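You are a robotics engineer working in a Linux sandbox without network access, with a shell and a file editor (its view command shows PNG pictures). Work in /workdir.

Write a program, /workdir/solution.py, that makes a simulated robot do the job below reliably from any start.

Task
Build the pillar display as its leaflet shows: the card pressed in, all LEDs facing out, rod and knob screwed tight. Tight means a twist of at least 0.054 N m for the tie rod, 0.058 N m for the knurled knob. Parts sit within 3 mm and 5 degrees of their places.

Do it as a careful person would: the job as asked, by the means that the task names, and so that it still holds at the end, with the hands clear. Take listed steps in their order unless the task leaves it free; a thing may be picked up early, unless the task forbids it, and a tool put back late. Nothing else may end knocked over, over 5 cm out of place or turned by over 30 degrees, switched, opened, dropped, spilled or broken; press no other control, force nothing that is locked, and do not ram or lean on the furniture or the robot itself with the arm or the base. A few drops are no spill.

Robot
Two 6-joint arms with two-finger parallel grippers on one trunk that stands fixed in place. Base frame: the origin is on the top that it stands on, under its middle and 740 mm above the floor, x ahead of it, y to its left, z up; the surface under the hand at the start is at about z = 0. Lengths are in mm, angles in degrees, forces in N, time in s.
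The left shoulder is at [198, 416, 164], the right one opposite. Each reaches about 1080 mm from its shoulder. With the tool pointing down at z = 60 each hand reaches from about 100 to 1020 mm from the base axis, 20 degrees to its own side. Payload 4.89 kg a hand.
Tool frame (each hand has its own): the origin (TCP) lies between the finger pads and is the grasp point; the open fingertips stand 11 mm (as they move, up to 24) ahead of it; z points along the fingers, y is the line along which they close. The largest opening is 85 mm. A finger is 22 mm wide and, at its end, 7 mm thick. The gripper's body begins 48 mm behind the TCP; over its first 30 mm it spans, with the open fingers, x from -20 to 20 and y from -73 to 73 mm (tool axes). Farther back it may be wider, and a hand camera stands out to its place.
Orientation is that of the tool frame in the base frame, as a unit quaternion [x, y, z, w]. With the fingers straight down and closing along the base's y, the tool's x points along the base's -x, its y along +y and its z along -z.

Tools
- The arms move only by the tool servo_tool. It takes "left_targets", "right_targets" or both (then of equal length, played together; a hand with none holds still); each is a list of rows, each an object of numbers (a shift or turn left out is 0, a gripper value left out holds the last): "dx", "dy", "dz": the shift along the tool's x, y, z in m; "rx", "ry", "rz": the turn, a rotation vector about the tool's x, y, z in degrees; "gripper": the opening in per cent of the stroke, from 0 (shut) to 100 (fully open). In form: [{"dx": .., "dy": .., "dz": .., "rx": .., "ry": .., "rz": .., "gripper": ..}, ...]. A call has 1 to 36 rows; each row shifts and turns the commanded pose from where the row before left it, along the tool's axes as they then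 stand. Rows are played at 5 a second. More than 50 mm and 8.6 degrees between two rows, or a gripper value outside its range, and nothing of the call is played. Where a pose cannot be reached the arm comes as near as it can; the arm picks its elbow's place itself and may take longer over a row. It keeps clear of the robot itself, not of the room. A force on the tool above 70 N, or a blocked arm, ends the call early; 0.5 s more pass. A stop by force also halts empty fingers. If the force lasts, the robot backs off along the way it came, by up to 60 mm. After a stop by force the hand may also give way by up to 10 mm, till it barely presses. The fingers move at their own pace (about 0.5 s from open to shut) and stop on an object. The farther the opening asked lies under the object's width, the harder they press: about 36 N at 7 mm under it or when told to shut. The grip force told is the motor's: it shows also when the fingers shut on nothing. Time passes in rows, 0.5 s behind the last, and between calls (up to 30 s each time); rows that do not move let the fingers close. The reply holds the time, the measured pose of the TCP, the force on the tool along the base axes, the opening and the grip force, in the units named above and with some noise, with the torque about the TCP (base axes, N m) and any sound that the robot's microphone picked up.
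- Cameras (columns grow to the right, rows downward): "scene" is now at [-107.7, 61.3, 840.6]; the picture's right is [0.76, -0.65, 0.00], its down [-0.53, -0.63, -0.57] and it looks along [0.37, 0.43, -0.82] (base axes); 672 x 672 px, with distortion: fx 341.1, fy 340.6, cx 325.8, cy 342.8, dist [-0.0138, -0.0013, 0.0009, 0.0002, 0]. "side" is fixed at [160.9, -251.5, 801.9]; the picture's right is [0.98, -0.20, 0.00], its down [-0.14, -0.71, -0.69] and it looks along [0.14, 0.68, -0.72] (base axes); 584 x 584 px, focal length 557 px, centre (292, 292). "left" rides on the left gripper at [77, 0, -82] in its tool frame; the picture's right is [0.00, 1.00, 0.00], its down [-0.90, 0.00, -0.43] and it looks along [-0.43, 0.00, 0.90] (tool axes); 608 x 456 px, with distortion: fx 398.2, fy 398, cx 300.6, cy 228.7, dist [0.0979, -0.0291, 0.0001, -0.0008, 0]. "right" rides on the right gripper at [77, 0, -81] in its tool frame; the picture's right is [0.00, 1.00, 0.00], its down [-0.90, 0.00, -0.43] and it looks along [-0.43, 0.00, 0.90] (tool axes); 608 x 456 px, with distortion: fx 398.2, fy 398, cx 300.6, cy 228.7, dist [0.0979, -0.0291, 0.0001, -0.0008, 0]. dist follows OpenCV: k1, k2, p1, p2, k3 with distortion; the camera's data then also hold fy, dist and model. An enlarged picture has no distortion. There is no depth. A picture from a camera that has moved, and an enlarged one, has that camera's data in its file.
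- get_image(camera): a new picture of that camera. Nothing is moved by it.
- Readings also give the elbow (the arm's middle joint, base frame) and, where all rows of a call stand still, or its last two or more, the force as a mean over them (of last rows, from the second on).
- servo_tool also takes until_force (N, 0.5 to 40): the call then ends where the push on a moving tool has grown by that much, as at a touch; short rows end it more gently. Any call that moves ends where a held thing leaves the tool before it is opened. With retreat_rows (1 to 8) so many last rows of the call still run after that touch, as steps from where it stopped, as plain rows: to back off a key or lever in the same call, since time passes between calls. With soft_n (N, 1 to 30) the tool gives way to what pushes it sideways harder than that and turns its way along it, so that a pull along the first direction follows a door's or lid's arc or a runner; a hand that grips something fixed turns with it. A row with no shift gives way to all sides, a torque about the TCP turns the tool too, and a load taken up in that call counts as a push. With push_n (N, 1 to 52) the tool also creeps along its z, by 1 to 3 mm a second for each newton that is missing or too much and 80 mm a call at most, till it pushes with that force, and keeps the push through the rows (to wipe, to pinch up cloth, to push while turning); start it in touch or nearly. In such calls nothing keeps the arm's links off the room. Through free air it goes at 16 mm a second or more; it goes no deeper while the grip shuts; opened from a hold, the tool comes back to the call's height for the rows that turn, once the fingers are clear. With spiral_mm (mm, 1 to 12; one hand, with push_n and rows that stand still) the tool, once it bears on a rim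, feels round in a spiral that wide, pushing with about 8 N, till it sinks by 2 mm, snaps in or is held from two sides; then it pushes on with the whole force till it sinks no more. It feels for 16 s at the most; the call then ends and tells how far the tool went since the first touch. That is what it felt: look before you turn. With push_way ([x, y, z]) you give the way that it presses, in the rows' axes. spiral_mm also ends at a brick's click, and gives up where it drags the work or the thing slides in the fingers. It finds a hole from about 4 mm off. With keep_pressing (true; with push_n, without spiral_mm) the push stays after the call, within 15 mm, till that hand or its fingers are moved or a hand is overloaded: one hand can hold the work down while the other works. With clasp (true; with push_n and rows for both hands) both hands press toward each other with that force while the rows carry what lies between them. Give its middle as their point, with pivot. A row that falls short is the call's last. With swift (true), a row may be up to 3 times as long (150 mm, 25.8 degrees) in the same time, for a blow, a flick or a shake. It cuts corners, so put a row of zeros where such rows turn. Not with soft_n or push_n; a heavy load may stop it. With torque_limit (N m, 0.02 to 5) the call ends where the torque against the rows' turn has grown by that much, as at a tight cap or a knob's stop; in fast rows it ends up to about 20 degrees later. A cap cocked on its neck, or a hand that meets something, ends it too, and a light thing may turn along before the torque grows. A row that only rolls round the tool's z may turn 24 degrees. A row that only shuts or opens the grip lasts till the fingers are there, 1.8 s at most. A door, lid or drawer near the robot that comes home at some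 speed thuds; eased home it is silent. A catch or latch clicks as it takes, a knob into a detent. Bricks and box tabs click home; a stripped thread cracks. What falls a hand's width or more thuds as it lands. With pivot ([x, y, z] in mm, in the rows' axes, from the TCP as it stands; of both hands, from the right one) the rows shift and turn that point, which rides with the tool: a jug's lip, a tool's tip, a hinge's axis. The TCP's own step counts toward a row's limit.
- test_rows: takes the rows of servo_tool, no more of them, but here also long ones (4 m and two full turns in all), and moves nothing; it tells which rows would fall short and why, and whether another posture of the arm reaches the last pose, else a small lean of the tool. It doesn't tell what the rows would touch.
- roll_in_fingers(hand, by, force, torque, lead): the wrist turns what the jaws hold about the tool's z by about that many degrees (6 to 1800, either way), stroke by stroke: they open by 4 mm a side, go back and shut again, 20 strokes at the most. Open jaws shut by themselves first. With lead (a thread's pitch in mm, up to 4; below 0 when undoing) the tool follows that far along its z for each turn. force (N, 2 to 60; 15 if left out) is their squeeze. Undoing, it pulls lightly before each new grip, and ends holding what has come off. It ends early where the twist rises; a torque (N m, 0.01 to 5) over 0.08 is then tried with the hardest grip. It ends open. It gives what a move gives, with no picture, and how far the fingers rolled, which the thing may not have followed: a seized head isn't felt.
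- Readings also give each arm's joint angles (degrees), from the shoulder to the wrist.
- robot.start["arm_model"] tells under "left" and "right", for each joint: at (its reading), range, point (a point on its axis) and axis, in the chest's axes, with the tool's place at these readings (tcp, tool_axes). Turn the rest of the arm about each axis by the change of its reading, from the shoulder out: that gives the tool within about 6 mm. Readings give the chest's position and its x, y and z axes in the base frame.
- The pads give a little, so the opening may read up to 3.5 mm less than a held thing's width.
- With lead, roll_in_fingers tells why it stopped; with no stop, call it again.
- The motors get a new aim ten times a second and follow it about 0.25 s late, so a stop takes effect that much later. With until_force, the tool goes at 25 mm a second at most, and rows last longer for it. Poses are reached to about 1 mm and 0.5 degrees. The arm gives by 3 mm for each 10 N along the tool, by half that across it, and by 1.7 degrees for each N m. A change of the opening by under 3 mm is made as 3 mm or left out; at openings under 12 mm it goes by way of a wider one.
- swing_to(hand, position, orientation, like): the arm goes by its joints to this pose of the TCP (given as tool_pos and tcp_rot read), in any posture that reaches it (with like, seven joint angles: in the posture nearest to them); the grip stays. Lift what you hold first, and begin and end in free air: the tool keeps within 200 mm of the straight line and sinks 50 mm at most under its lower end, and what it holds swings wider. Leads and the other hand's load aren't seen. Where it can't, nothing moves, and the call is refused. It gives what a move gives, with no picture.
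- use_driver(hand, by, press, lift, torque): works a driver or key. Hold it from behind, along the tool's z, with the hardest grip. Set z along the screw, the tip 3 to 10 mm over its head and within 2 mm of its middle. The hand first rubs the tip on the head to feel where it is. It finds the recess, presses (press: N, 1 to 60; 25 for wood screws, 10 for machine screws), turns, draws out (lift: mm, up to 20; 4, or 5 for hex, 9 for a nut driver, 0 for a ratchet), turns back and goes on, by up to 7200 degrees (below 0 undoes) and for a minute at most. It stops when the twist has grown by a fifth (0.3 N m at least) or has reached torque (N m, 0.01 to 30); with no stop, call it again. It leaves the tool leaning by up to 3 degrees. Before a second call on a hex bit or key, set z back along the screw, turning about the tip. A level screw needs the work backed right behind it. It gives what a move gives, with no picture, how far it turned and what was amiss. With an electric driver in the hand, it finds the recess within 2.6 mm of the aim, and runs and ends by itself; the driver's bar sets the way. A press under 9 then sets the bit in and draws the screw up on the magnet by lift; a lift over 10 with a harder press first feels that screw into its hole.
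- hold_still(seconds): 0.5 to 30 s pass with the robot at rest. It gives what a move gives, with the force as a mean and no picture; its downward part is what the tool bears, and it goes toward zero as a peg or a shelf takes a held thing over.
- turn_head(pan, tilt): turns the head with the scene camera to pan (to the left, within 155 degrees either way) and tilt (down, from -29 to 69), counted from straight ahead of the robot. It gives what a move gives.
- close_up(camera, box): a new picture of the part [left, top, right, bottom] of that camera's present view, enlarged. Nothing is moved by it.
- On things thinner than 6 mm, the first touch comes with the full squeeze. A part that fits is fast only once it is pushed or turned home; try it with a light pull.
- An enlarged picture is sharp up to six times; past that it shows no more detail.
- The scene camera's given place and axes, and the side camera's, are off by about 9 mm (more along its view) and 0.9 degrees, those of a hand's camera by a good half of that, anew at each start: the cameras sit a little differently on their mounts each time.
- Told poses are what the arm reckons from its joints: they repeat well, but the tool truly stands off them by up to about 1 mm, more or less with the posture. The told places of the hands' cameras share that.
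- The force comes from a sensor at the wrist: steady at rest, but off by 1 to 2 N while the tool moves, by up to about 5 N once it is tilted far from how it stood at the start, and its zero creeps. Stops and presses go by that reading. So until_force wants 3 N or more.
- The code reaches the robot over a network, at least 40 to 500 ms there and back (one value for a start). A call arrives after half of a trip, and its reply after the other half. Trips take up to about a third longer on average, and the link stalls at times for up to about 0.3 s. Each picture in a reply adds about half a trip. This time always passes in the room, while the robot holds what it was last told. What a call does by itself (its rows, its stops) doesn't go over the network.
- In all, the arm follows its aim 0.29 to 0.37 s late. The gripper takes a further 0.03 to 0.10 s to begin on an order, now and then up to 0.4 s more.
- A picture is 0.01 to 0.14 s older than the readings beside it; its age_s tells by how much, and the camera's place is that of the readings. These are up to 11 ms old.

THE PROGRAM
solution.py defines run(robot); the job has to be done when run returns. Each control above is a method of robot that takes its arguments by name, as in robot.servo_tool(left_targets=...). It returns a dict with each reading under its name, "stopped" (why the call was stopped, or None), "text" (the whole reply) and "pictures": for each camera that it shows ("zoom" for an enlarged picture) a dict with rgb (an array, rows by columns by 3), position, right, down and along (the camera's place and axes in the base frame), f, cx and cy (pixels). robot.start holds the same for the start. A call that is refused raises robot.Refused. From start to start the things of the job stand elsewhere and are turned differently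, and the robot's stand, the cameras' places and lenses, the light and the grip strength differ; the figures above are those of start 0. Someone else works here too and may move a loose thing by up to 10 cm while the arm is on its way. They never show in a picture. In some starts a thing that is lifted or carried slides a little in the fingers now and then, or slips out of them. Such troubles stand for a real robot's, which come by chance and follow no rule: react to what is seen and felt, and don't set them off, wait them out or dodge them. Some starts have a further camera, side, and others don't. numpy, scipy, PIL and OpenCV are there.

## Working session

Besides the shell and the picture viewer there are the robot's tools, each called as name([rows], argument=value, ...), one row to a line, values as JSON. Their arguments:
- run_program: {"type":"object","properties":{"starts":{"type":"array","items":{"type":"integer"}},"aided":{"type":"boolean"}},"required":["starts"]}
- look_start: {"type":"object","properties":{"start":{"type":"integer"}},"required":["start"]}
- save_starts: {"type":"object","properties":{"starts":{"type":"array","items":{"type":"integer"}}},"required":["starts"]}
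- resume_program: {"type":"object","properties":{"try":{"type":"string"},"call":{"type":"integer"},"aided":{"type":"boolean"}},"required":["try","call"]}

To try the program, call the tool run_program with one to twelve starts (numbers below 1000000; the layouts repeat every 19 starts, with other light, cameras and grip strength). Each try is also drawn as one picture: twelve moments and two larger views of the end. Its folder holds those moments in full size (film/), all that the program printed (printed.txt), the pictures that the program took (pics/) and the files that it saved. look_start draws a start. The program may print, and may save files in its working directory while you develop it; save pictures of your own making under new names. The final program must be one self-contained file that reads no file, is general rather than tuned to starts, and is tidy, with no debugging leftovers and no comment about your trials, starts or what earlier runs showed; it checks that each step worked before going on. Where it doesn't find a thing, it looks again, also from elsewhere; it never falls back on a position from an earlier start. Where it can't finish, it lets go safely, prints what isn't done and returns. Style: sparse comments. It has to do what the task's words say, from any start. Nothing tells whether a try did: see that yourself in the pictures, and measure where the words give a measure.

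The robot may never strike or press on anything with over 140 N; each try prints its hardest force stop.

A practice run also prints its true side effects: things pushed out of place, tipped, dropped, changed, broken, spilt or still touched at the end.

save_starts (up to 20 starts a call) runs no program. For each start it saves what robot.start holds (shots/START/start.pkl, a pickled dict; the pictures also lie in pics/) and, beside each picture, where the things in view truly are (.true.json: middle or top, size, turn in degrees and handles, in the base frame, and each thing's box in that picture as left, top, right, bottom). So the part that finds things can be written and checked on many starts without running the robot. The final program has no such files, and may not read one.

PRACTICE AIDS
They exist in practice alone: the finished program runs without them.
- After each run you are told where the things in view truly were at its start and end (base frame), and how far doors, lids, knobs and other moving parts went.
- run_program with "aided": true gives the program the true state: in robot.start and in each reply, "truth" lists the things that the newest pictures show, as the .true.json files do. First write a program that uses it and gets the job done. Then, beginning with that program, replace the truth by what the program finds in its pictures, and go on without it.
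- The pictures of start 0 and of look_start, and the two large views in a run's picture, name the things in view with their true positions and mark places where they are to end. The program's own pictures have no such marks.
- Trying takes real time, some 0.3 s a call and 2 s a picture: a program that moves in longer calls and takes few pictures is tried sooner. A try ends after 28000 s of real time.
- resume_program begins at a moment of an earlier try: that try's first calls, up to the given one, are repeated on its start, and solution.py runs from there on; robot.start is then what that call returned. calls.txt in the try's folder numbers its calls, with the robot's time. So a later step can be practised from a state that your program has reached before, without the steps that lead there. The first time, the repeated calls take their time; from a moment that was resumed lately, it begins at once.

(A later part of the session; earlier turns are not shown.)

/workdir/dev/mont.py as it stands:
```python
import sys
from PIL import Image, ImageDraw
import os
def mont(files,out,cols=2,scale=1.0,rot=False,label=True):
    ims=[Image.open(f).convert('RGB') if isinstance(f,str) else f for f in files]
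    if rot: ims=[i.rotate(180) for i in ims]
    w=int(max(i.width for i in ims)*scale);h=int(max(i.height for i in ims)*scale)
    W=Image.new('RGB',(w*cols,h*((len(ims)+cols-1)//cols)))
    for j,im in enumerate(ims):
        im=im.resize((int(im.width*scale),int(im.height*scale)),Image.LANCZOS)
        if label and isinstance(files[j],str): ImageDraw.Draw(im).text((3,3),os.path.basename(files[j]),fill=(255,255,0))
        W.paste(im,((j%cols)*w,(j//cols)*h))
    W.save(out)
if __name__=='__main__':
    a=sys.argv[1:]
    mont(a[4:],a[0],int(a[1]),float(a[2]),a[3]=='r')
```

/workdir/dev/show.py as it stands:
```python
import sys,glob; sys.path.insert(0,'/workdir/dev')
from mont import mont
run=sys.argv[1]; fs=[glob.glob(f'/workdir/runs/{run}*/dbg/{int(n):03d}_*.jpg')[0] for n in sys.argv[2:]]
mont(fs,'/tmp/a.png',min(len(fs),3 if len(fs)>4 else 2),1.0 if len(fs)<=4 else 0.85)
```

```bash
cd /workdir; cat src/g_sight.py
```

```text
# ---------------------------------------------------------------- looking

class Moved(Trouble):
    """A thing was found in a new place, so the plan has to be made anew."""


class Missing(Trouble):
    """A part is not where it was thought to be."""


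class Hopeless(Trouble):
    """Trying again would not help."""


def aimed(point, yaw, tilt, side, distance):
    """The tool pose at which the hand's camera has the point in its picture, clear of the fingers."""
    seen = MOUNT[:3, 3] + distance * turn(y=-19)[:3, 2]
    return flat(*point[:2], yaw, point[2]) @ DOWN @ turn(x=side) @ turn(y=tilt) @ shift(*-seen)


def extent(things):
    return np.concatenate([t.corners() for t in things])


class Sight:
    """Finds the things and keeps their places up to date."""

    def __init__(self, rig, planner):
        self.rig, self.world, self.planner = rig, rig.world, planner
        self.kit = {kind: Thing(kind, np.eye(4)) for kind in TOPS}
        self.stock = stock(self.kit['holder'], self.kit['rack'])
        self.views, self.ends, self.unchecked, self.refuted = [], None, set(), []
        self.sought = {thing: (0.0, None) for thing in self.kit.values()}

    def family(self, thing):
        return [thing] + [t for t in self.stock + list(self.kit.values()) if t.parent is thing]

    def standing(self):
        return [t for t in self.kit.values() if t in self.world.things and t.parent is None and not t.astray]

    def firm(self, thing):
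        """A thing and those parts on it that have no play to speak of."""
        return [t for t in self.family(thing) if t is thing or (thing.kind == 'base' and t.kind != 'module')]

    def others(self, *things):
        return [t for t in self.world.things if t not in things and not isinstance(t.parent, Arm)]

    def match(self, view, things, frame, but=()):
        return Match(view, things, frame, self.others(*things, *but))

    def hunt(self, views, part, place):
        return Hunt(views, part, place, self.others(part), self.world.fixed[:1])

    def trust(self, thing, T):
        """Less than 1 for a place at which the thing was looked for in vain."""
        return 0.85 ** sum(t is thing and gap(T, at)[0] < 15 for t, at in self.refuted)

    def vacant(self, thing, T):
        others = [t for t in self.standing() if t is not thing and t not in self.sought]
        return all(box_distances(T[:3, 3], t.T, t.shape.boxes) > 5 for t in others)

    def spot(self, view, thing, centre=None):
        """The likeliest place of a thing in a view, as (score, pose); a score of 1 is a plain find."""
        far = self.ends[0]
        centre, reach = (view.T[:2, 3], 520) if centre is None else (centre, 260)
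        region = ((max(centre[0] - reach, 0), min(centre[0] + reach, far)), (centre[1] - reach, centre[1] + reach))
        found = [(score * self.trust(thing, T), T) for score, T in detect(view, thing, self.family(thing)[1:], region)
                 if self.vacant(thing, T)]
        return max(found, key=lambda f: f[0], default=(0.0, None))

    def admit(self, thing, T):
        thing.attach(None, T)
        self.unchecked.add(thing)
        self.world.things += [t for t in self.family(thing) if t not in self.world.things]

    def accept(self, thing):
        """Ends the search for a thing; what was thought to stand in the same place is sought afresh."""
        self.admit(thing, self.sought.pop(thing)[1])
        for other, (score, T) in self.sought.items():
            if score and not self.vacant(other, T):
                self.sought[other] = (0.0, None)

    def scan(self, view, centre=None):
        """Keeps the likeliest place so far of each thing that is sought; the arms keep clear of a fair guess."""
        self.views.append(view)
        for thing, (best, _) in self.sought.items():
            score, T = self.spot(view, thing, centre) if best < 1.1 else (0, None)
            note('spot', thing.kind, len(self.views), f'{score:.2f}', T[:2, 3].round(), round(yaw_of(T))) if score > 0.5 else 0  # DBG
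            if score > best:
                self.sought[thing] = score, T
                if score > 0.35 and (thing in self.unchecked or thing not in self.world.things):
                    self.admit(thing, T)

    def survey(self):
        """Looks round from high up; the shoulders stay as they are until it is known what stands near them."""
        for side in (1, -1):
            centres = [(330, side * y) for y in (-150, 200, 560)]
            whole, *parts = self.rig.head_pictures(45 * side, centres)
            self.views.append(whole)
            self.ends = table_ends(self.views)
            for view, centre in zip(parts, centres):
                self.scan(view, centre)
        for pitch, lean in ((-20, 0), (-10, 27), (-10, -27), (22, -30), (22, 0), (22, 30)):
            for arm in self.world.arms:
                heading = arm.config(arm.T)[0]
                poses = arm.pose(np.array([(heading, reach, 720, math.radians(pitch), math.radians(lean), 0)
                                           for reach in range(300, 541, 40)]))
                for T in sorted(poses, key=lambda T: abs(T[0, 3] - 380)):
                    with suppress(Trouble):
                        self.rig.travel(arm, T, effort=0)
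                        self.scan(self.rig.picture(arm))
                        break
            self.ends = table_ends(self.views)
            self.world.fixed = walls(self.ends)
        note('survey', len(self.views), np.round(self.ends), *[f'{t.kind} {s:.2f}' for t, (s, T) in self.sought.items()])  # DBG
        self.world.fixed.append((np.eye(4), box(500, 3000, 0, 270, 950)[None]))
        while self.sought:
            self.locate(max(self.sought, key=lambda thing: self.sought[thing][0]), enough=0.85)
        self.fence()

    def fence(self):
        things = self.standing()
        y = self.kit['base'].T[1, 3]
        leaflet = find_leaflet(self.views, things, ((200, self.ends[0]), (y - 550, y + 550)))
        note('leaflet', None if leaflet is None else np.round([*apply(leaflet, (97, 0, 0))[:2], yaw_of(leaflet) - 90]))  # DBG
        self.world.fence(shift(extent(things)[:, 0].max() + 20, y) if leaflet is None else leaflet, self.ends)

    def around(self, point, distances, near=None):
        """Poses that look at a point, each with a cost; those turned like near are liked best."""
        poses = []
        for yaw, tilt, side, distance in itertools.product(range(0, 360, 30), (-8, 8, 24), (0, 20, -20), distances):
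            T = aimed(point, yaw, tilt, side, distance)
            cost = abs(tilt - 8) / 12 + abs(side) / 8 + (distance - distances[0]) / 50
            poses.append((cost + (0 if near is None else gap(near, T)[1] / 25), T))
        return poses

    def vantage(self, arms, things, poses):
        """Takes one of the arms to one of the poses from which the things show well; returns that arm."""
        choices = []
        for arm in arms:
            costs = self.planner.rate(arm, [[T] for _, T in poses], arm.opening, load=self.rig.load(arm))
            costs += [cost + 4 * (not arm.calibrated) for cost, _ in poses]
            for k in np.argsort(costs)[:10]:
                if costs[k] < np.inf:
                    count = len(self.match(self.rig.view(arm, poses[k][1]), things, np.eye(4)).points) if things else 1
                    choices.append((costs[k] - 7 * math.log(count + 1), arm, poses[k][1]))
        choices.sort(key=lambda choice: choice[0])
        for effort, some in ((1, choices), (2, choices[:3])):
            for _, arm, T in some:
                with suppress(NoWay):
                    self.rig.travel(arm, T, effort)
                    return arm
        raise NoWay('no place to look from')

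    def locate(self, thing, arms=None, enough=1.05):
        """Searches the table for a thing, beginning where it was last seen and ending close by the shoulders."""
        arms, known = arms or self.world.arms, thing in self.world.things
        self.sought.setdefault(thing, (0.0, None))
        sure = [t for t in self.standing() if t not in self.sought] or arms
        middle = np.mean([t.T[:2, 3] for t in ([thing] if known and thing not in self.unchecked else sure)], 0)
        spots = [(thing.T[:2, 3] + (d, d), arms, thing.T[:2, 3]) for d in (0, 70, -70) if known]
        for xs, ys, teams in (((200, 480), range(-600, 901, 250), [arms]),
                              ((130, 340), range(-725, 901, 250), [[arm] for arm in arms])):
            spots += [(p, team, None) for p in sorted(itertools.product(xs, ys), key=lambda p: norm(p - middle))
                      for team in teams]
        for k, (spot, team, centre) in enumerate(spots):
            if self.sought[thing][0] > max(0.75, enough - 0.05 * k):
                return self.accept(thing)
            with suppress(NoWay):
                self.scan(self.rig.picture(self.vantage(team, [], self.around([*spot, 0], (470, 540)))), centre)
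                note('locate', thing.kind, np.round(spot), f'{self.sought[thing][0]:.2f}', view=self.views[-1])  # DBG
        del self.sought[thing]
        raise (Missing if thing.kind in SEATS else Trouble)(f'the {thing.kind} was not found')

    def fit(self, view, thing, reach=12.0, loose=0.0):
        turning = thing.kind != 'knob'
        match = self.match(view, self.firm(thing), level(thing.T)).search((reach, reach, 0, 0, 0, 4 * turning))
        return match.refine((6, 6, 0.7 * turning + 6 * loose, loose, loose, 4 * turning))

    def look(self, arms, thing, near=None, poses=()):
        """Measures where a thing stands on the table."""
        family, before = self.firm(thing), thing.T
        middle = extent(family).mean(0)
        distance = 170 + 0.8 * np.ptp(extent(family), axis=0).max()
        arm = self.vantage(arms, family, list(poses) + [
            (cost + 6, T) for cost, T in self.around(middle, (distance, distance + 70), near)])
        if not arm.calibrated:
            self.calibrate(arm)
            return self.look([arm], thing, near, poses)
        match = self.fit(self.rig.picture(arm, extent(family), 26), thing)
        if match.support() < 0.75:
            match = max(match, self.fit(match.view, thing, 24.0), key=Match.support)
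        note('look', thing.kind, f'{match.weaker_support():.2f}', match=match)  # DBG
        good = match.support() > 0.45 and match.weaker_support() > 0.33
        if good and thing in self.unchecked:
            support, thing.local = orient(match.view, thing, self.family(thing)[1:], level(match.T), 2.0)
            match = self.fit(match.view, thing, 3.0)
            good = support > 0.33 or match.support() > 0.75
        if not good:
            self.refuted.append((thing, before))
            self.locate(thing, arms)
            raise Moved(f'the {thing.kind} has to be looked at again')
        thing.local = match.T
        self.unchecked.discard(thing)
        if gap(before, thing.T)[0] > 15 or gap(before, thing.T)[1] > 15:
            raise Moved(f'the {thing.kind} stands otherwise than it was thought to')

    def calibrate(self, arm):
        """Finds how the hand's camera sits on its mount, from views of one thing from several sides."""
        if arm.calibrated:
            return
        self.rig.spread(arm, 85)
        plans, stations = [], ((-110, 5, 250), (-55, 20, 420), (0, 0, 240), (55, 20, 420), (110, 5, 250))
        changes = list(itertools.product((0, 50, 110), (0, 25, -25), (0, -18, 14), (0, 18, -18)))
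        for thing in (t for t in self.standing() if t.kind != 'knob'):
            middle = apply(thing.T, (0, 0, 30))
            heading = math.degrees(arm.config(shift(*middle) @ DOWN)[0])
            wishes = [[aimed(middle, heading + roll + more, tilt + lean, side, distance + back)
                       for back, more, lean, side in changes] for roll, tilt, distance in stations]
            costs = [self.planner.rate(arm, np.array(w)[:, None], 85) + np.arange(len(w)) / 12 for w in wishes]
            poses = [w[c.argmin()] for w, c in zip(wishes, costs) if c.min() < np.inf]
            plans.append((sum(min(c.min(), 25) for c in costs) + 12 * (thing.kind != 'base'), thing, poses))
        _, thing, poses = min(plans, key=lambda p: p[0])
        views = []
        for T in poses:
            with suppress(NoWay):
                self.rig.travel(arm, T)
                views.append(self.rig.picture(arm, thing.corners(), 45))
        arm.calibrated = self.find_eye(arm, thing, views)
        if not arm.calibrated:
            self.refuted.append((thing, thing.T))
            self.locate(thing)
            raise Trouble(f'the {arm.name} camera could not be set up')

    def find_eye(self, arm, thing, views):
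        """Fits the camera's place on its mount and the thing's place on the table to the views together."""
        def residuals(v):
            arm.eye = twist(v[:6])
            errors = [m.errors(m.pixels(np.r_[v[6:9], 0, 0, v[9]]))[m.fits] / m.scale / math.sqrt(m.fits.sum())
                      for m in matches]
            return np.concatenate([e / 0.1 for e in errors] + [v / (5, 5, 8, 0.6, 0.6, 0.6, 30, 30, 0.3, 10)])
        tries, before = [], thing.T
        for depth in (0, 8, -8, 16, -16):
            arm.eye = shift(z=depth)
            tries.append([self.fit(view, thing, 22, 1.0) for view in views])
        matches = max(tries, key=lambda found: sum(m.support() ** 2 for m in found))
        for least, reach in ((2, 8), (3, 4), (3, 0)):
            [note('cal', thing.kind, match=m) for m in matches if reach == 0]  # DBG
            matches = [m for m in matches if m.support() > 0.55]
            if len(matches) < least:
                break
            v = least_squares(residuals, np.zeros(10)).x
            error = 0.1 * norm(residuals(v)[:-10]) / math.sqrt(len(matches))
            thing.local = level(thing.T) @ flat(*v[[6, 7, 9]])
            note('eye', arm.name, len(matches), v, f'{error:.2f}')  # DBG
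            if reach == 0 and error < 0.7:
                return True
            matches = [self.fit(view, thing, reach, 0.3) for view in views]
        arm.eye, thing.local = np.eye(4), before
        return False

    def pinpoint(self, arm, part):
        """Measures a part by itself, from close above."""
        leaning, turning, found = part.kind == 'rod', not part.shape.rounds, []
        view, before = self.rig.picture(arm, part.corners(), 90 if leaning else 25), part.T
        if part.views:
            hunt = self.hunt(part.views + [view], part, before[:2, 3])
            _, T = hunt.settle(before, False)
            near = self.match(hunt.views[-1], [Thing(part.kind, T)], T, [part]).refine((1, 1, 1, 0, 0, 0))
            note('pin2', part.kind, f'{_:.2f}', untwist(inv(before) @ T), truth(part), match=near)  # DBG
            if near.support() < 0.25 or gap(before, T)[0] > 8:
                raise Missing(f'the {part.kind} is not where it was seen')
            return part.attach(part.parent, near.change @ T)
        for angle in (0, 180) if part.kind == 'module' else (0,):
            part.attach(part.parent, before @ turn(z=angle))
            for reach in ((0, 0, 0, 10, 10, 0), (0, 0, 0, 2, 2, 0)) if leaning else ((3, 3, 0, 0, 0, 0),):
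                match = self.match(view, [part], part.T @ shift(z=24 if part.parent else 0)).search(reach)
                match.refine((0.6, 0.6, 0.5, 3, 3, 0) if leaning else (2, 2, 0.4, 0.5, 0.3, 2 * turning))
                part.attach(part.parent, match.change @ part.T)
            facing = 2 * greenness(view, [part]) if part.kind == 'module' else 0
            found.append((match.support() + facing, match.support(), part.T))
            note('pin', part.kind, f'{facing:.2f}', untwist(inv(before) @ part.T), truth(part), match=match)  # DBG
        _, support, T = max(found, key=lambda f: f[0])
        part.attach(part.parent, T)
        if (support < (0.55 if leaning else 0.4) or part.kind in ('card', 'rod') and tint(view, part) == 0
                or part.kind == 'knob' and hole_shows([view], T @ end_for_end(part)) > 0.1):
            part.attach(part.parent, before)
            raise Missing(f'the {part.kind} is not where it was seen')
        if gap(before, T)[1] > 4.5:
            raise Moved(f'the {part.kind} stands otherwise than it was thought to')

    def in_hand(self, arm):
        """Measures how the held part has slid and swung in the fingers; if it has, against two backgrounds."""
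        part, views = arm.held, []
        while True:
            views.append(self.rig.picture(arm, np.concatenate([part.corners(), part.corners() - SAG * UP]), 20))
            views[-1].screens.pop()
            T = swung(views[-1], part, arm) if part.kind == 'cap' else hanging(views, part, arm)
            higher = raised(arm.aim, 45)
            note('hand', part.kind, len(views), untwist(inv(part.T) @ T), truth(part, T), match=Match(views[-1], [part], part.T), extra=dict(opening=arm.opening, gripped=arm.gripped))  # DBG
            cramped = self.world.room(arm, higher, arm.opening, load=self.rig.load(arm))[0] < 0
            if len(views) == 2 or max(gap(T, part.T)) < 1.5 or cramped:
                break
            self.rig.move(arm, higher, 15)
        arm.gripped, arm.slid = arm.opening, max(arm.slid + (part.T - T)[2, 3], 0)
        part.attach(arm, T)

    def seated(self, arm, part):
        """Whether a part that was just let go shows in its place."""
        match = self.match(self.rig.picture(arm, part.corners(), 25), [part], part.T @ shift(z=part.shape.height))
        match.search((2, 2, 0, 0, 0, 0)).refine((1.5, 1.5, 1, 0.5, 0.5, 1.0 * (not part.shape.rounds)))
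        note('seated', part.kind, truth(part), match=match)  # DBG
        return match.support() > 0.4 and abs(match.x[2]) < 2.5

    def has_moved(self, arm, thing):
        """Whether what the hand's camera sees of a thing plainly differs from where it should be."""
        match = self.match(self.rig.picture(arm), self.firm(thing), level(thing.T))
        match.search((4, 4, 0, 0, 0, 0)).refine((2, 2, 1, 0.3, 0.3, 1))
        note('there', thing.kind, match=match)  # DBG
        return len(match.points) > 60 and match.support() < 0.25

    def surround(self, point, distance, offsets, points=None):
        """Pictures of a point, with the camera as near as may be to these offsets from above it."""
        views, arm = [], None
        for offset in offsets:
            poses = [(cost + norm((T @ MOUNT)[:2, 3] - point[:2] - offset) / (distance / 25), T)
                     for cost, T in self.around(point, (distance, distance + 60), arm and arm.T)]
            with suppress(NoWay):
                arm = self.vantage([a for a in self.world.arms if a.calibrated], [], poses)
                views.append(self.rig.picture(arm, points))
        return views

    def follow(self, views):
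        """Takes in shifts of the things on the table, such as a falling part causes."""
        for thing in self.standing():
            def best_fit():
                return max((self.fit(view, thing) for view in views), key=lambda m: m.fits.sum() * m.support())
            before, match = thing.local, best_fit()
            if match.support() < 0.45 and len(match.points) > 40:
                score, T = max((self.spot(view, thing, before[:2, 3]) for view in views), key=lambda f: f[0])
                if score > 0.7:
                    self.admit(thing, T)
                    match = best_fit()
            thing.local = match.T if match.support() > 0.55 and max(gap(match.T, before)) > 2 else before
            note('follow', thing.kind, f'{match.support():.2f}', untwist(inv(before) @ thing.T)) if thing.local is not before else 0  # DBG

    def sightings(self, part, place, likely, sides):
        """Looks for a part round a place, first from afar and then from near; yields (score, pose, views)."""
        views = self.surround(np.r_[place, 20], 400, 170 * np.r_[sides, [(0, 0)]])
        if len(views) < 2:
            return
        self.follow(views)
        found = self.hunt(views, part, place).candidates(likely)
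        note('far', part.kind, np.round(place), *[f'{s:.2f}' for s, _ in found[:3]], view=views[-1], more=views)  # DBG
        while found and found[0][0] > 0.2:
            middle = apply(found[0][1], part.shape.bounds.mean(0))
            same = [norm(apply(T, part.shape.bounds.mean(0)) - middle) < 30 for _, T in found]
            seeds = [T for (_, T), near in zip(found, same) if near][:6]
            found = [f for f, near in zip(found, same) if not near and f[0] > 0.3]
            ghost = Thing(part.kind, seeds[0])
            self.world.things.append(ghost)
            try:
                frame = np.r_[lattice(*np.add.outer(middle, (-45, 45))), ghost.corners()]
                close = self.surround(middle, 260, 95 * sides, frame)
            finally:
                self.world.things.remove(ghost)
            close = close if len(close) > 2 else close + views
            score, T = self.hunt(close, part, middle[:2]).candidates(seeds)[0]
            note('near', part.kind, f'{score:.2f}', truth(part, T), view=close[0], more=close, pose=T)  # DBG
            yield score * self.trust(part, T), T, close

    def search(self, part, places, likely):
        """Looks for a fallen part round each of the places in turn; gives its pose and the views that show it."""
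        best = (0.0, None, [])
        for k, place in enumerate(places + places[:1]):
            sides = np.array([turn(z=a + 60 * k)[:2, 0] for a in (0, 120, 240)])
            for sighting in self.sightings(part, place, likely, sides):
                best = max(best, sighting, key=lambda s: s[0])
                if best[0] > 0.3:
                    break
            if best[0] > max(0.26 - 0.03 * k, 0.17):
                return best[1:]
        raise Hopeless(f'the fallen {part.kind} was not found')

    def free_spots(self, part, length=0.0):
        """Bare places on the mat with room for a part, the nearest to the base first."""
        middle, radius = self.kit['base'].T[:2, 3], max(norm(part.shape.bounds[1, :2]) + 30, length + 15)
        plan, mat, _ = bare_mat(self.views, [(c - 400, c + 400) for c in middle], 10)
        bare = cv2.erode((mat > 0.6).astype(np.uint8), np.ones((2 * round(radius / 10) + 1,) * 2), borderValue=0)
        points = plan.points[::2, ::2][bare[::2, ::2] > 0]
        balls = np.c_[points + radius * UP, np.full(len(points), radius)][:, None]
        points = points[self.world.ball_room(balls, [part]) > 0, :2]
        spots = []
        for point in sorted(points, key=lambda p: norm(p - middle) + 2 * self.planner.inset(shift(*p))):
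            spots += [point] if all(norm(point - spot) > 50 for spot in spots) else []
        return spots[:16]
```

```bash
cd /workdir; grep -v " spot \| cal \| orient " runs/051_start113/log.txt | grep -n "module" | head -90 | cut -c1-230
```

```text
11:118 pin module 0.98 [ 0.93  0.05  0.51 -0.14  0.13  0.9 ]  n=173 s=0.63 [ 0.98  0.11  0.51 -0.14  0.13  0.9 ] #9
12:118 pin module -0.87 [   0.27    0.03    0.11   -0.11   -0.26 -179.08]  n=161 s=0.60 [-0.3  -0.1   0.11  0.16 -0.07  0.92] #10
13:124 seize module False 13.3 [ 0.16 -0.02  0.26  0.05  0.13  0.01] [ 0.52 -0.35  0.24]
90:522 choose module left 6.1 base [38. -0. 34.] 13 22
92:531 pin module 0.95 [ 1.13 -0.2   0.4   0.05  0.1   0.63]  n=159 s=0.59 [ 1.17 -0.22  0.4   0.05  0.1   0.63] #54
93:531 pin module -0.88 [   1.91   -0.44    0.29   -0.27   -0.1  -179.  ]  n=147 s=0.52 [-1.98  0.41  0.29  0.06 -0.17  1.  ] #55
94:537 seize module False 13.3 [ 0.21 -0.38 -0.16 -0.09  0.25 -0.14] [1.18 0.08 0.22]
95:539 hand module 1 [-0.56 -0.   -0.27  0.    0.33  0.  ]  n=177 s=0.00 [0. 0. 0. 0. 0. 0.] #56
97:553 hand module 1 [-0.06 -0.   -0.06 -0.    0.    0.  ]  n=179 s=0.00 [0. 0. 0. 0. 0. 0.] #58
98:558 over module [0. 0.] [  0.48   0.1  124.85   0.2    0.12   0.18]
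99:567 touch module True [ 0.74 -0.43  0.08  0.07  0.24  0.19] [0.7 1.6 0.6] 
101:571 seated module  n=61 s=0.49 [0.18 0.05 0.27 0.06 0.18 0.05] #60
102:571 choose module left 7.2 base [  0. -38.  34.] 13 22
104:583 pin module 1.01 [0.77 0.74 0.53 0.33 0.21 0.12]  n=174 s=0.58 [0.86 0.6  0.53 0.33 0.21 0.12] #62
105:583 pin module -0.93 [   0.48   -0.06    0.18    0.21   -0.05 -179.1 ]  n=174 s=0.61 [-0.43  0.05  0.18  0.03  0.13  0.9 ] #63
106:589 seize module False 13.0 [ 0.04 -0.28 -0.2   0.38 -0.1  -0.09] [1.89 0.52 0.02]
107:591 hand module 1 [-0.27 -0.   -0.12  0.    0.31  0.  ]  n=173 s=0.00 [0. 0. 0. 0. 0. 0.] #64
109:600 hand module 1 [ 0.39  0.    1.   -0.   -0.23  0.  ]  n=181 s=0.00 [0. 0. 0. 0. 0. 0.] #66
110:605 over module [0. 0.] [  0.71  -0.11 125.44  -0.09  -0.09  -0.16]
111:614 touch module True [ 0.98 -0.65  1.44 -0.09 -0.09 -0.16] [0.7 0.4 0.4] 
113:617 seated module  n=64 s=0.60 [ 0.04 -0.17 -0.59 -0.93 -0.21  0.1 ] #68
114:617 choose module left 7.2 base [-38.   0.  34.] 13 22
116:631 pin module 0.99 [1.64 0.1  0.45 0.03 0.09 0.75]  n=169 s=0.62 [1.68 0.09 0.45 0.03 0.09 0.75] #70
117:631 pin module -0.93 [  -1.19   -0.      0.41    0.      0.05 -179.1 ]  n=162 s=0.60 [ 1.19  0.02  0.41 -0.03  0.    0.9 ] #71
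118:637 seize module False 13.3 [-0.48 -0.28  0.63 -0.16  0.18  0.23] [ 1.66  0.3  -0.43]
119:639 hand module 1 [ 2.81  0.02 -4.62 -0.   -1.31 -0.  ]  n=170 s=0.00 [0. 0. 0. 0. 0. 0.] #72
120:642 hand module 2 [ 3.31  0.02 -4.67 -0.   -1.51  0.  ]  n=171 s=0.00 [0. 0. 0. 0. 0. 0.] #73
122:648 hand module 1 [-0.32 -0.   -0.03 -0.    0.14  0.  ]  n=177 s=0.00 [0. 0. 0. 0. 0. 0.] #75
123:653 over module [0. 0.] [ -0.41  -0.38 125.99   0.05   0.11   0.2 ]
124:656 touch module True [  0.06  -0.21 122.06  -0.04  -0.02   0.22] [ 1.4 -0.9 -0.3] 
126:658 over module [1.8 0. ] [ -0.4    0.01 125.36  -0.14  -0.01  -0.24]
127:660 touch module True [  1.4    0.01 120.56  -0.14  -0.01  -0.24] [ 1.5 -0.8 -0.6] 
128:663 over module [-1.8  0. ] [  0.61  -0.04 124.36  -0.14  -0.01  -0.24]
129:666 touch module True [ -1.52  -0.35 120.16  -0.14  -0.01  -0.24] [ 1.5 -0.5 -0.6] 
130:668 over module [3.6 0. ] [  0.44   1.07 123.71   0.35  -0.19   0.26]
131:672 touch module True [  4.     0.85 117.91   0.35  -0.19   0.26] [ 1.7 -1.5 -0.9] 
132:674 over module [-3.6  0. ] [ -0.05  -0.15 124.29  -0.06   0.09   0.22]
133:677 touch module True [ -3.36   0.25 117.89  -0.06   0.09   0.22] [ 1.7 -0.9 -0.7] 
134:680 over module [5.4 0. ] [  0.27  -0.51 124.43  -0.12  -0.12  -0.24]
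135:682 touch module True [  4.61  -0.59 115.46  -0.14  -0.01  -0.24] [ 1.5 -1.2 -0.5] 
136:686 over module [-5.4  0. ] [  0.22  -0.3  124.86  -0.14  -0.01  -0.24]
137:688 touch module True [ -4.87  -0.31 116.96  -0.14  -0.01  -0.24] [ 1.5 -1.2 -1. ] 
138:691 over module [0.  2.5] [ -0.75  -0.03 124.36  -0.04  -0.02   0.22]
139:693 touch module True [ -0.57   2.45 115.29  -0.06   0.09   0.22] [ 1.7 -1.   0. ] 
140:696 over module [ 0.  -2.5] [  0.03   0.15 123.63   0.14   0.26   0.17]
141:699 touch module True [  0.3   -2.7  114.39  -0.06   0.12   0.21] [ 1.6 -0.9 -0.9] 
142:702 over module [1.8 2.5] [  0.14  -0.03 123.82   0.34  -0.16  -0.34]
143:704 touch module True [  1.54   3.33 113.95   0.32  -0.05  -0.33] [ 1.5 -1.  -0.8] 
144:707 over module [ 1.8 -2.5] [  0.18  -0.27 123.66  -0.04  -0.02   0.22]
145:710 touch module True [  1.72  -2.9  113.29  -0.06   0.12   0.21] [ 1.4 -1.4  0. ] 
146:713 over module [-1.8  2.5] [  0.39   0.08 123.56  -0.04  -0.02   0.22]
147:716 touch module True [ -1.53   2.7  114.09  -0.06   0.12   0.21] [ 1.9 -0.9  0.7] 
148:718 over module [-1.8 -2.5] [  0.24  -0.76 124.27  -0.22  -0.38  -0.32]
149:721 touch module True [ -1.56  -3.26 114.07  -0.22  -0.38  -0.32] [ 1.4 -1.   0.1] 
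150:725 trouble the module does not go in
152:731 hand module 1 [-8.36  0.   -5.06  0.    4.09  0.  ]  n=174 s=0.00 [0. 0. 0. 0. 0. 0.] #78
153:734 hand module 2 [-6.32  0.01 -5.84  0.    3.04  0.  ]  n=176 s=0.00 [0. 0. 0. 0. 0. 0.] #79
154:740 over module [0 0] [-0.55  0.89 28.58 -0.    0.42  0.17]
155:744 touch module True [-0.38  0.67  7.88 -0.02  0.4   0.09] [2. 0. 0.] 
157:750 seated module  n=172 s=0.18 [-1.35 -0.34  0.35 -0.14 -0.    0.29] #81
160:764 far module [373. 293.] 0.61 0.60 0.60 #82
161:788 near module 0.52  #83
162:788 found module None True 0 [ 337.23  172.82   19.19   12.14 -109.45 -137.79] 
163:788 choose module left 22.0 None [290. 648.   0.] 66 65
164:809 pin2 module 0.52 [-0.13 -0.11  0.03 -0.03  0.01  0.4 ]  n=192 s=0.58 [-0.05  0.2   0.33  0.    0.    0.  ] #84
165:815 seize module False 67.0 [-0.31  0.16 -0.79 -0.11 -0.21 -0.04] [ 0.83  0.46 -0.2 ]
166:827 hand module 1 [ 0.   -0.03 -0.78 -0.12  0.   -0.  ]  n=196 s=0.00 [0. 0. 0. 0. 0. 0.] #85
167:831 over module [0 0] [-0.14 -0.28  4.7  -0.09  0.09  0.14]
168:833 touch module True [-0.24 -0.74  0.81 -0.17  0.09  0.14] [1.2 0.  0.2] 
169:836 seated module  n=162 s=0.17 [ 0.04  0.82 -0.47 -0.24 -0.3   0.48] #86
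170:856 far module [290. 648.] 0.62 0.62 0.62 #87
171:880 near module 0.60  #88
172:880 found module None True 0 [ 287.67  764.97    6.5    -0.75  126.94 -126.94] 
173:880 choose module left 29.3 None [290. 648.   0.] 66 65
174:897 pin2 module 0.56 [-0.    0.    0.05 -0.    0.01 -0.  ]  n=171 s=0.75 [ 0.1  -0.47  0.7   0.    0.    0.  ] #89
175:903 seize module False 66.2 [-0.53  0.55  0.64 -0.11  0.32  0.19] [ 1.7  -0.67  2.24]
176:912 hand module 1 [-0.    0.02  0.54 -0.15  0.   -0.  ]  n=202 s=0.00 [0. 0. 0. 0. 0. 0.] #90
177:917 over module [0 0] [-0.99 -0.53  5.15 -0.01  0.19  0.31]
178:919 touch module True [-0.55 -0.78  1.66  0.04  0.09  0.16] [ 1.4 -0.2  0.4] 
179:922 seated module  n=176 s=0.50 [ 0.52 -0.1  -1.43  0.08  0.01 -0.06] #91
180:942 far module [290. 648.] 0.31 0.31 0.31 #92
181:967 near module 0.21  #93
183:994 far module [373. 293.] 0.23 0.20 0.19 #94
184:1018 near module 0.15  #95
185:1046 far module [390. 468.] 0.62 0.62 0.61 #96
186:1071 near module 0.21  #97
187:1098 far module [520. 648.] 0.30 0.30 0.21 #98
188:1120 near module 0.19  #99
189:1120 found module None True 0 [290.52 648.55   0.17  -0.07  -0.1  179.31] 
190:1120 choose module left 8.5 base [-38.   0.  34.] 13 22
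```

```bash
cd /workdir; python3 dev/show.py 051_start113 72 75 76 78 79 81; sed -n 119,123p <(grep -v " spot \| cal \| orient " runs/051_start113/log.txt) | cut -c1-200; grep -v " spot \| cal \| orient " runs/051_start113/log.txt | sed -n 124,126p | cut -c1-200;  grep -n "def hanging" -A48 src/*.py | cut -d- -f3- | head -120
```

```text
639 hand module 1 [ 2.81  0.02 -4.62 -0.   -1.31 -0.  ]  n=170 s=0.00 [0. 0. 0. 0. 0. 0.] #72
642 hand module 2 [ 3.31  0.02 -4.67 -0.   -1.51  0.  ]  n=171 s=0.00 [0. 0. 0. 0. 0. 0.] #73
648 look base 0.82 n=577 s=0.79 [-0.43 -0.04  0.14  0.    0.   -0.05] #74
648 hand module 1 [-0.32 -0.   -0.03 -0.    0.14  0.  ]  n=177 s=0.00 [0. 0. 0. 0. 0. 0.] #75
653 over module [0. 0.] [ -0.41  -0.38 125.99   0.05   0.11   0.2 ]
656 touch module True [  0.06  -0.21 122.06  -0.04  -0.02   0.22] [ 1.4 -0.9 -0.3] 
656 there base n=256 s=0.85 [ 0.05 -0.15  0.22 -0.02  0.07  0.05] #76
658 over module [1.8 0. ] [ -0.4    0.01 125.36  -0.14  -0.01  -0.24]
src/ee_stray.py:337:def hanging(views, part, arm):
    """The pose of a held part that best fits the pictures, if it may have slid down and swung between the pads."""
    before, frame = part.T, pad_frame(arm)
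    tips = apply(arm.T, lattice((-11, 11), (0,), (fingertip(arm.opening),)))
    least, most = -5, part.corners()[:, 2].max() - tips[:, 2].min()
    if part.kind == 'rod':
        least, most = (most - 36, most) if arm.opening < 9 else (least, most - 33)
    firm, found = abs(arm.opening - arm.gripped) < 0.8, []
    tall = part.shape.height > 100 or part.kind == 'card' and arm.opening < 30  # else a swing does not show
    grid = np.array([(0, 0, z, 0, 0.4 * a, 0) for z in np.arange(-3, 3, 0.5) for a in range(-25 * tall, 25 * tall + 1)])
    for view in views:
        view.told = views[-1].told
    for anchor in np.arange(least, max(most, 1) + 2, 6.0):
        ghost = Thing(part.kind, raised(before, -anchor))
        matches = [m for m in (Match(view, [ghost], frame) for view in views) if len(m.points) >= 5]
        if firm and (part.kind != 'module' or anchor < 8):
            refine(matches, (0, 1, 0, 0.7, 0, 1), (1.2, 0.6))
        else:
            refine(matches, (0, 1, 0, 2, 0, 2), (2.5, 1.2, 0.6))
        slide, swing = np.abs(anchor - grid[:, 2]), np.abs(grid[:, 4])
        score = firm * (0.03 * (slide < 1.1) * (swing < 0.7) - 0.002 * slide)
        score -= 0.02 * swing ** 2 / (2 + slide + arm.slid)
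        for m in matches:
            strength = m.view.strength(np.array([m.pixels(x + m.x) for x in grid]), m.normals(), 1.25)
            crossing = np.abs(m.tangents[:, 1]) > 0.7
            fit = strength[:, crossing].sum(1) / (crossing.sum() + 3) + 0.7 * strength[:, ~crossing].mean(1)
            if part.kind == 'module' and arm.opening < 30:
                fit += steps_explained(m, ghost, grid)
            score += fit / len(matches)
        found += [(score.max(), frame @ twist(grid[score.argmax()]) @ inv(frame) @ ghost.T)] if matches else []
    ghost = Thing(part.kind, max(found, key=lambda f: f[0], default=(0, before))[1])
    matches = [Match(view, [ghost], frame, along=frame[:3, 1]) for view in views]
    refine(matches, (0.4 * tall, 0, 1, 0, 0.5 * tall, 0), (1.2, 0.6))
    return matches[-1].change @ ghost.T


def swung(view, part, arm):
    """The pose of the held cap, which may swing far between the pads."""
    frame, found = pad_frame(arm), []
    for slide, swing in itertools.product((0, 6, 12), sorted(range(-36, 37, 6), key=abs)):
        ghost = Thing(part.kind, frame @ shift(z=-slide) @ turn(y=swing) @ inv(frame) @ part.T)
        for sigma, reaches in ((3, (4, 2.5, 1.2)), (0.5, (1.2, 0.6)))[not found:]:
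            match = Match(view, [ghost], frame).refine((sigma, 1, sigma, 0.7, sigma, 1), reaches)
            ghost.local = match.change @ ghost.T
        found.append((match.support() + 0.17 * (not found), ghost.T))
        if found[-1][0] > 0.8:
            break
    return max(found, key=lambda f: f[0])[1]
```

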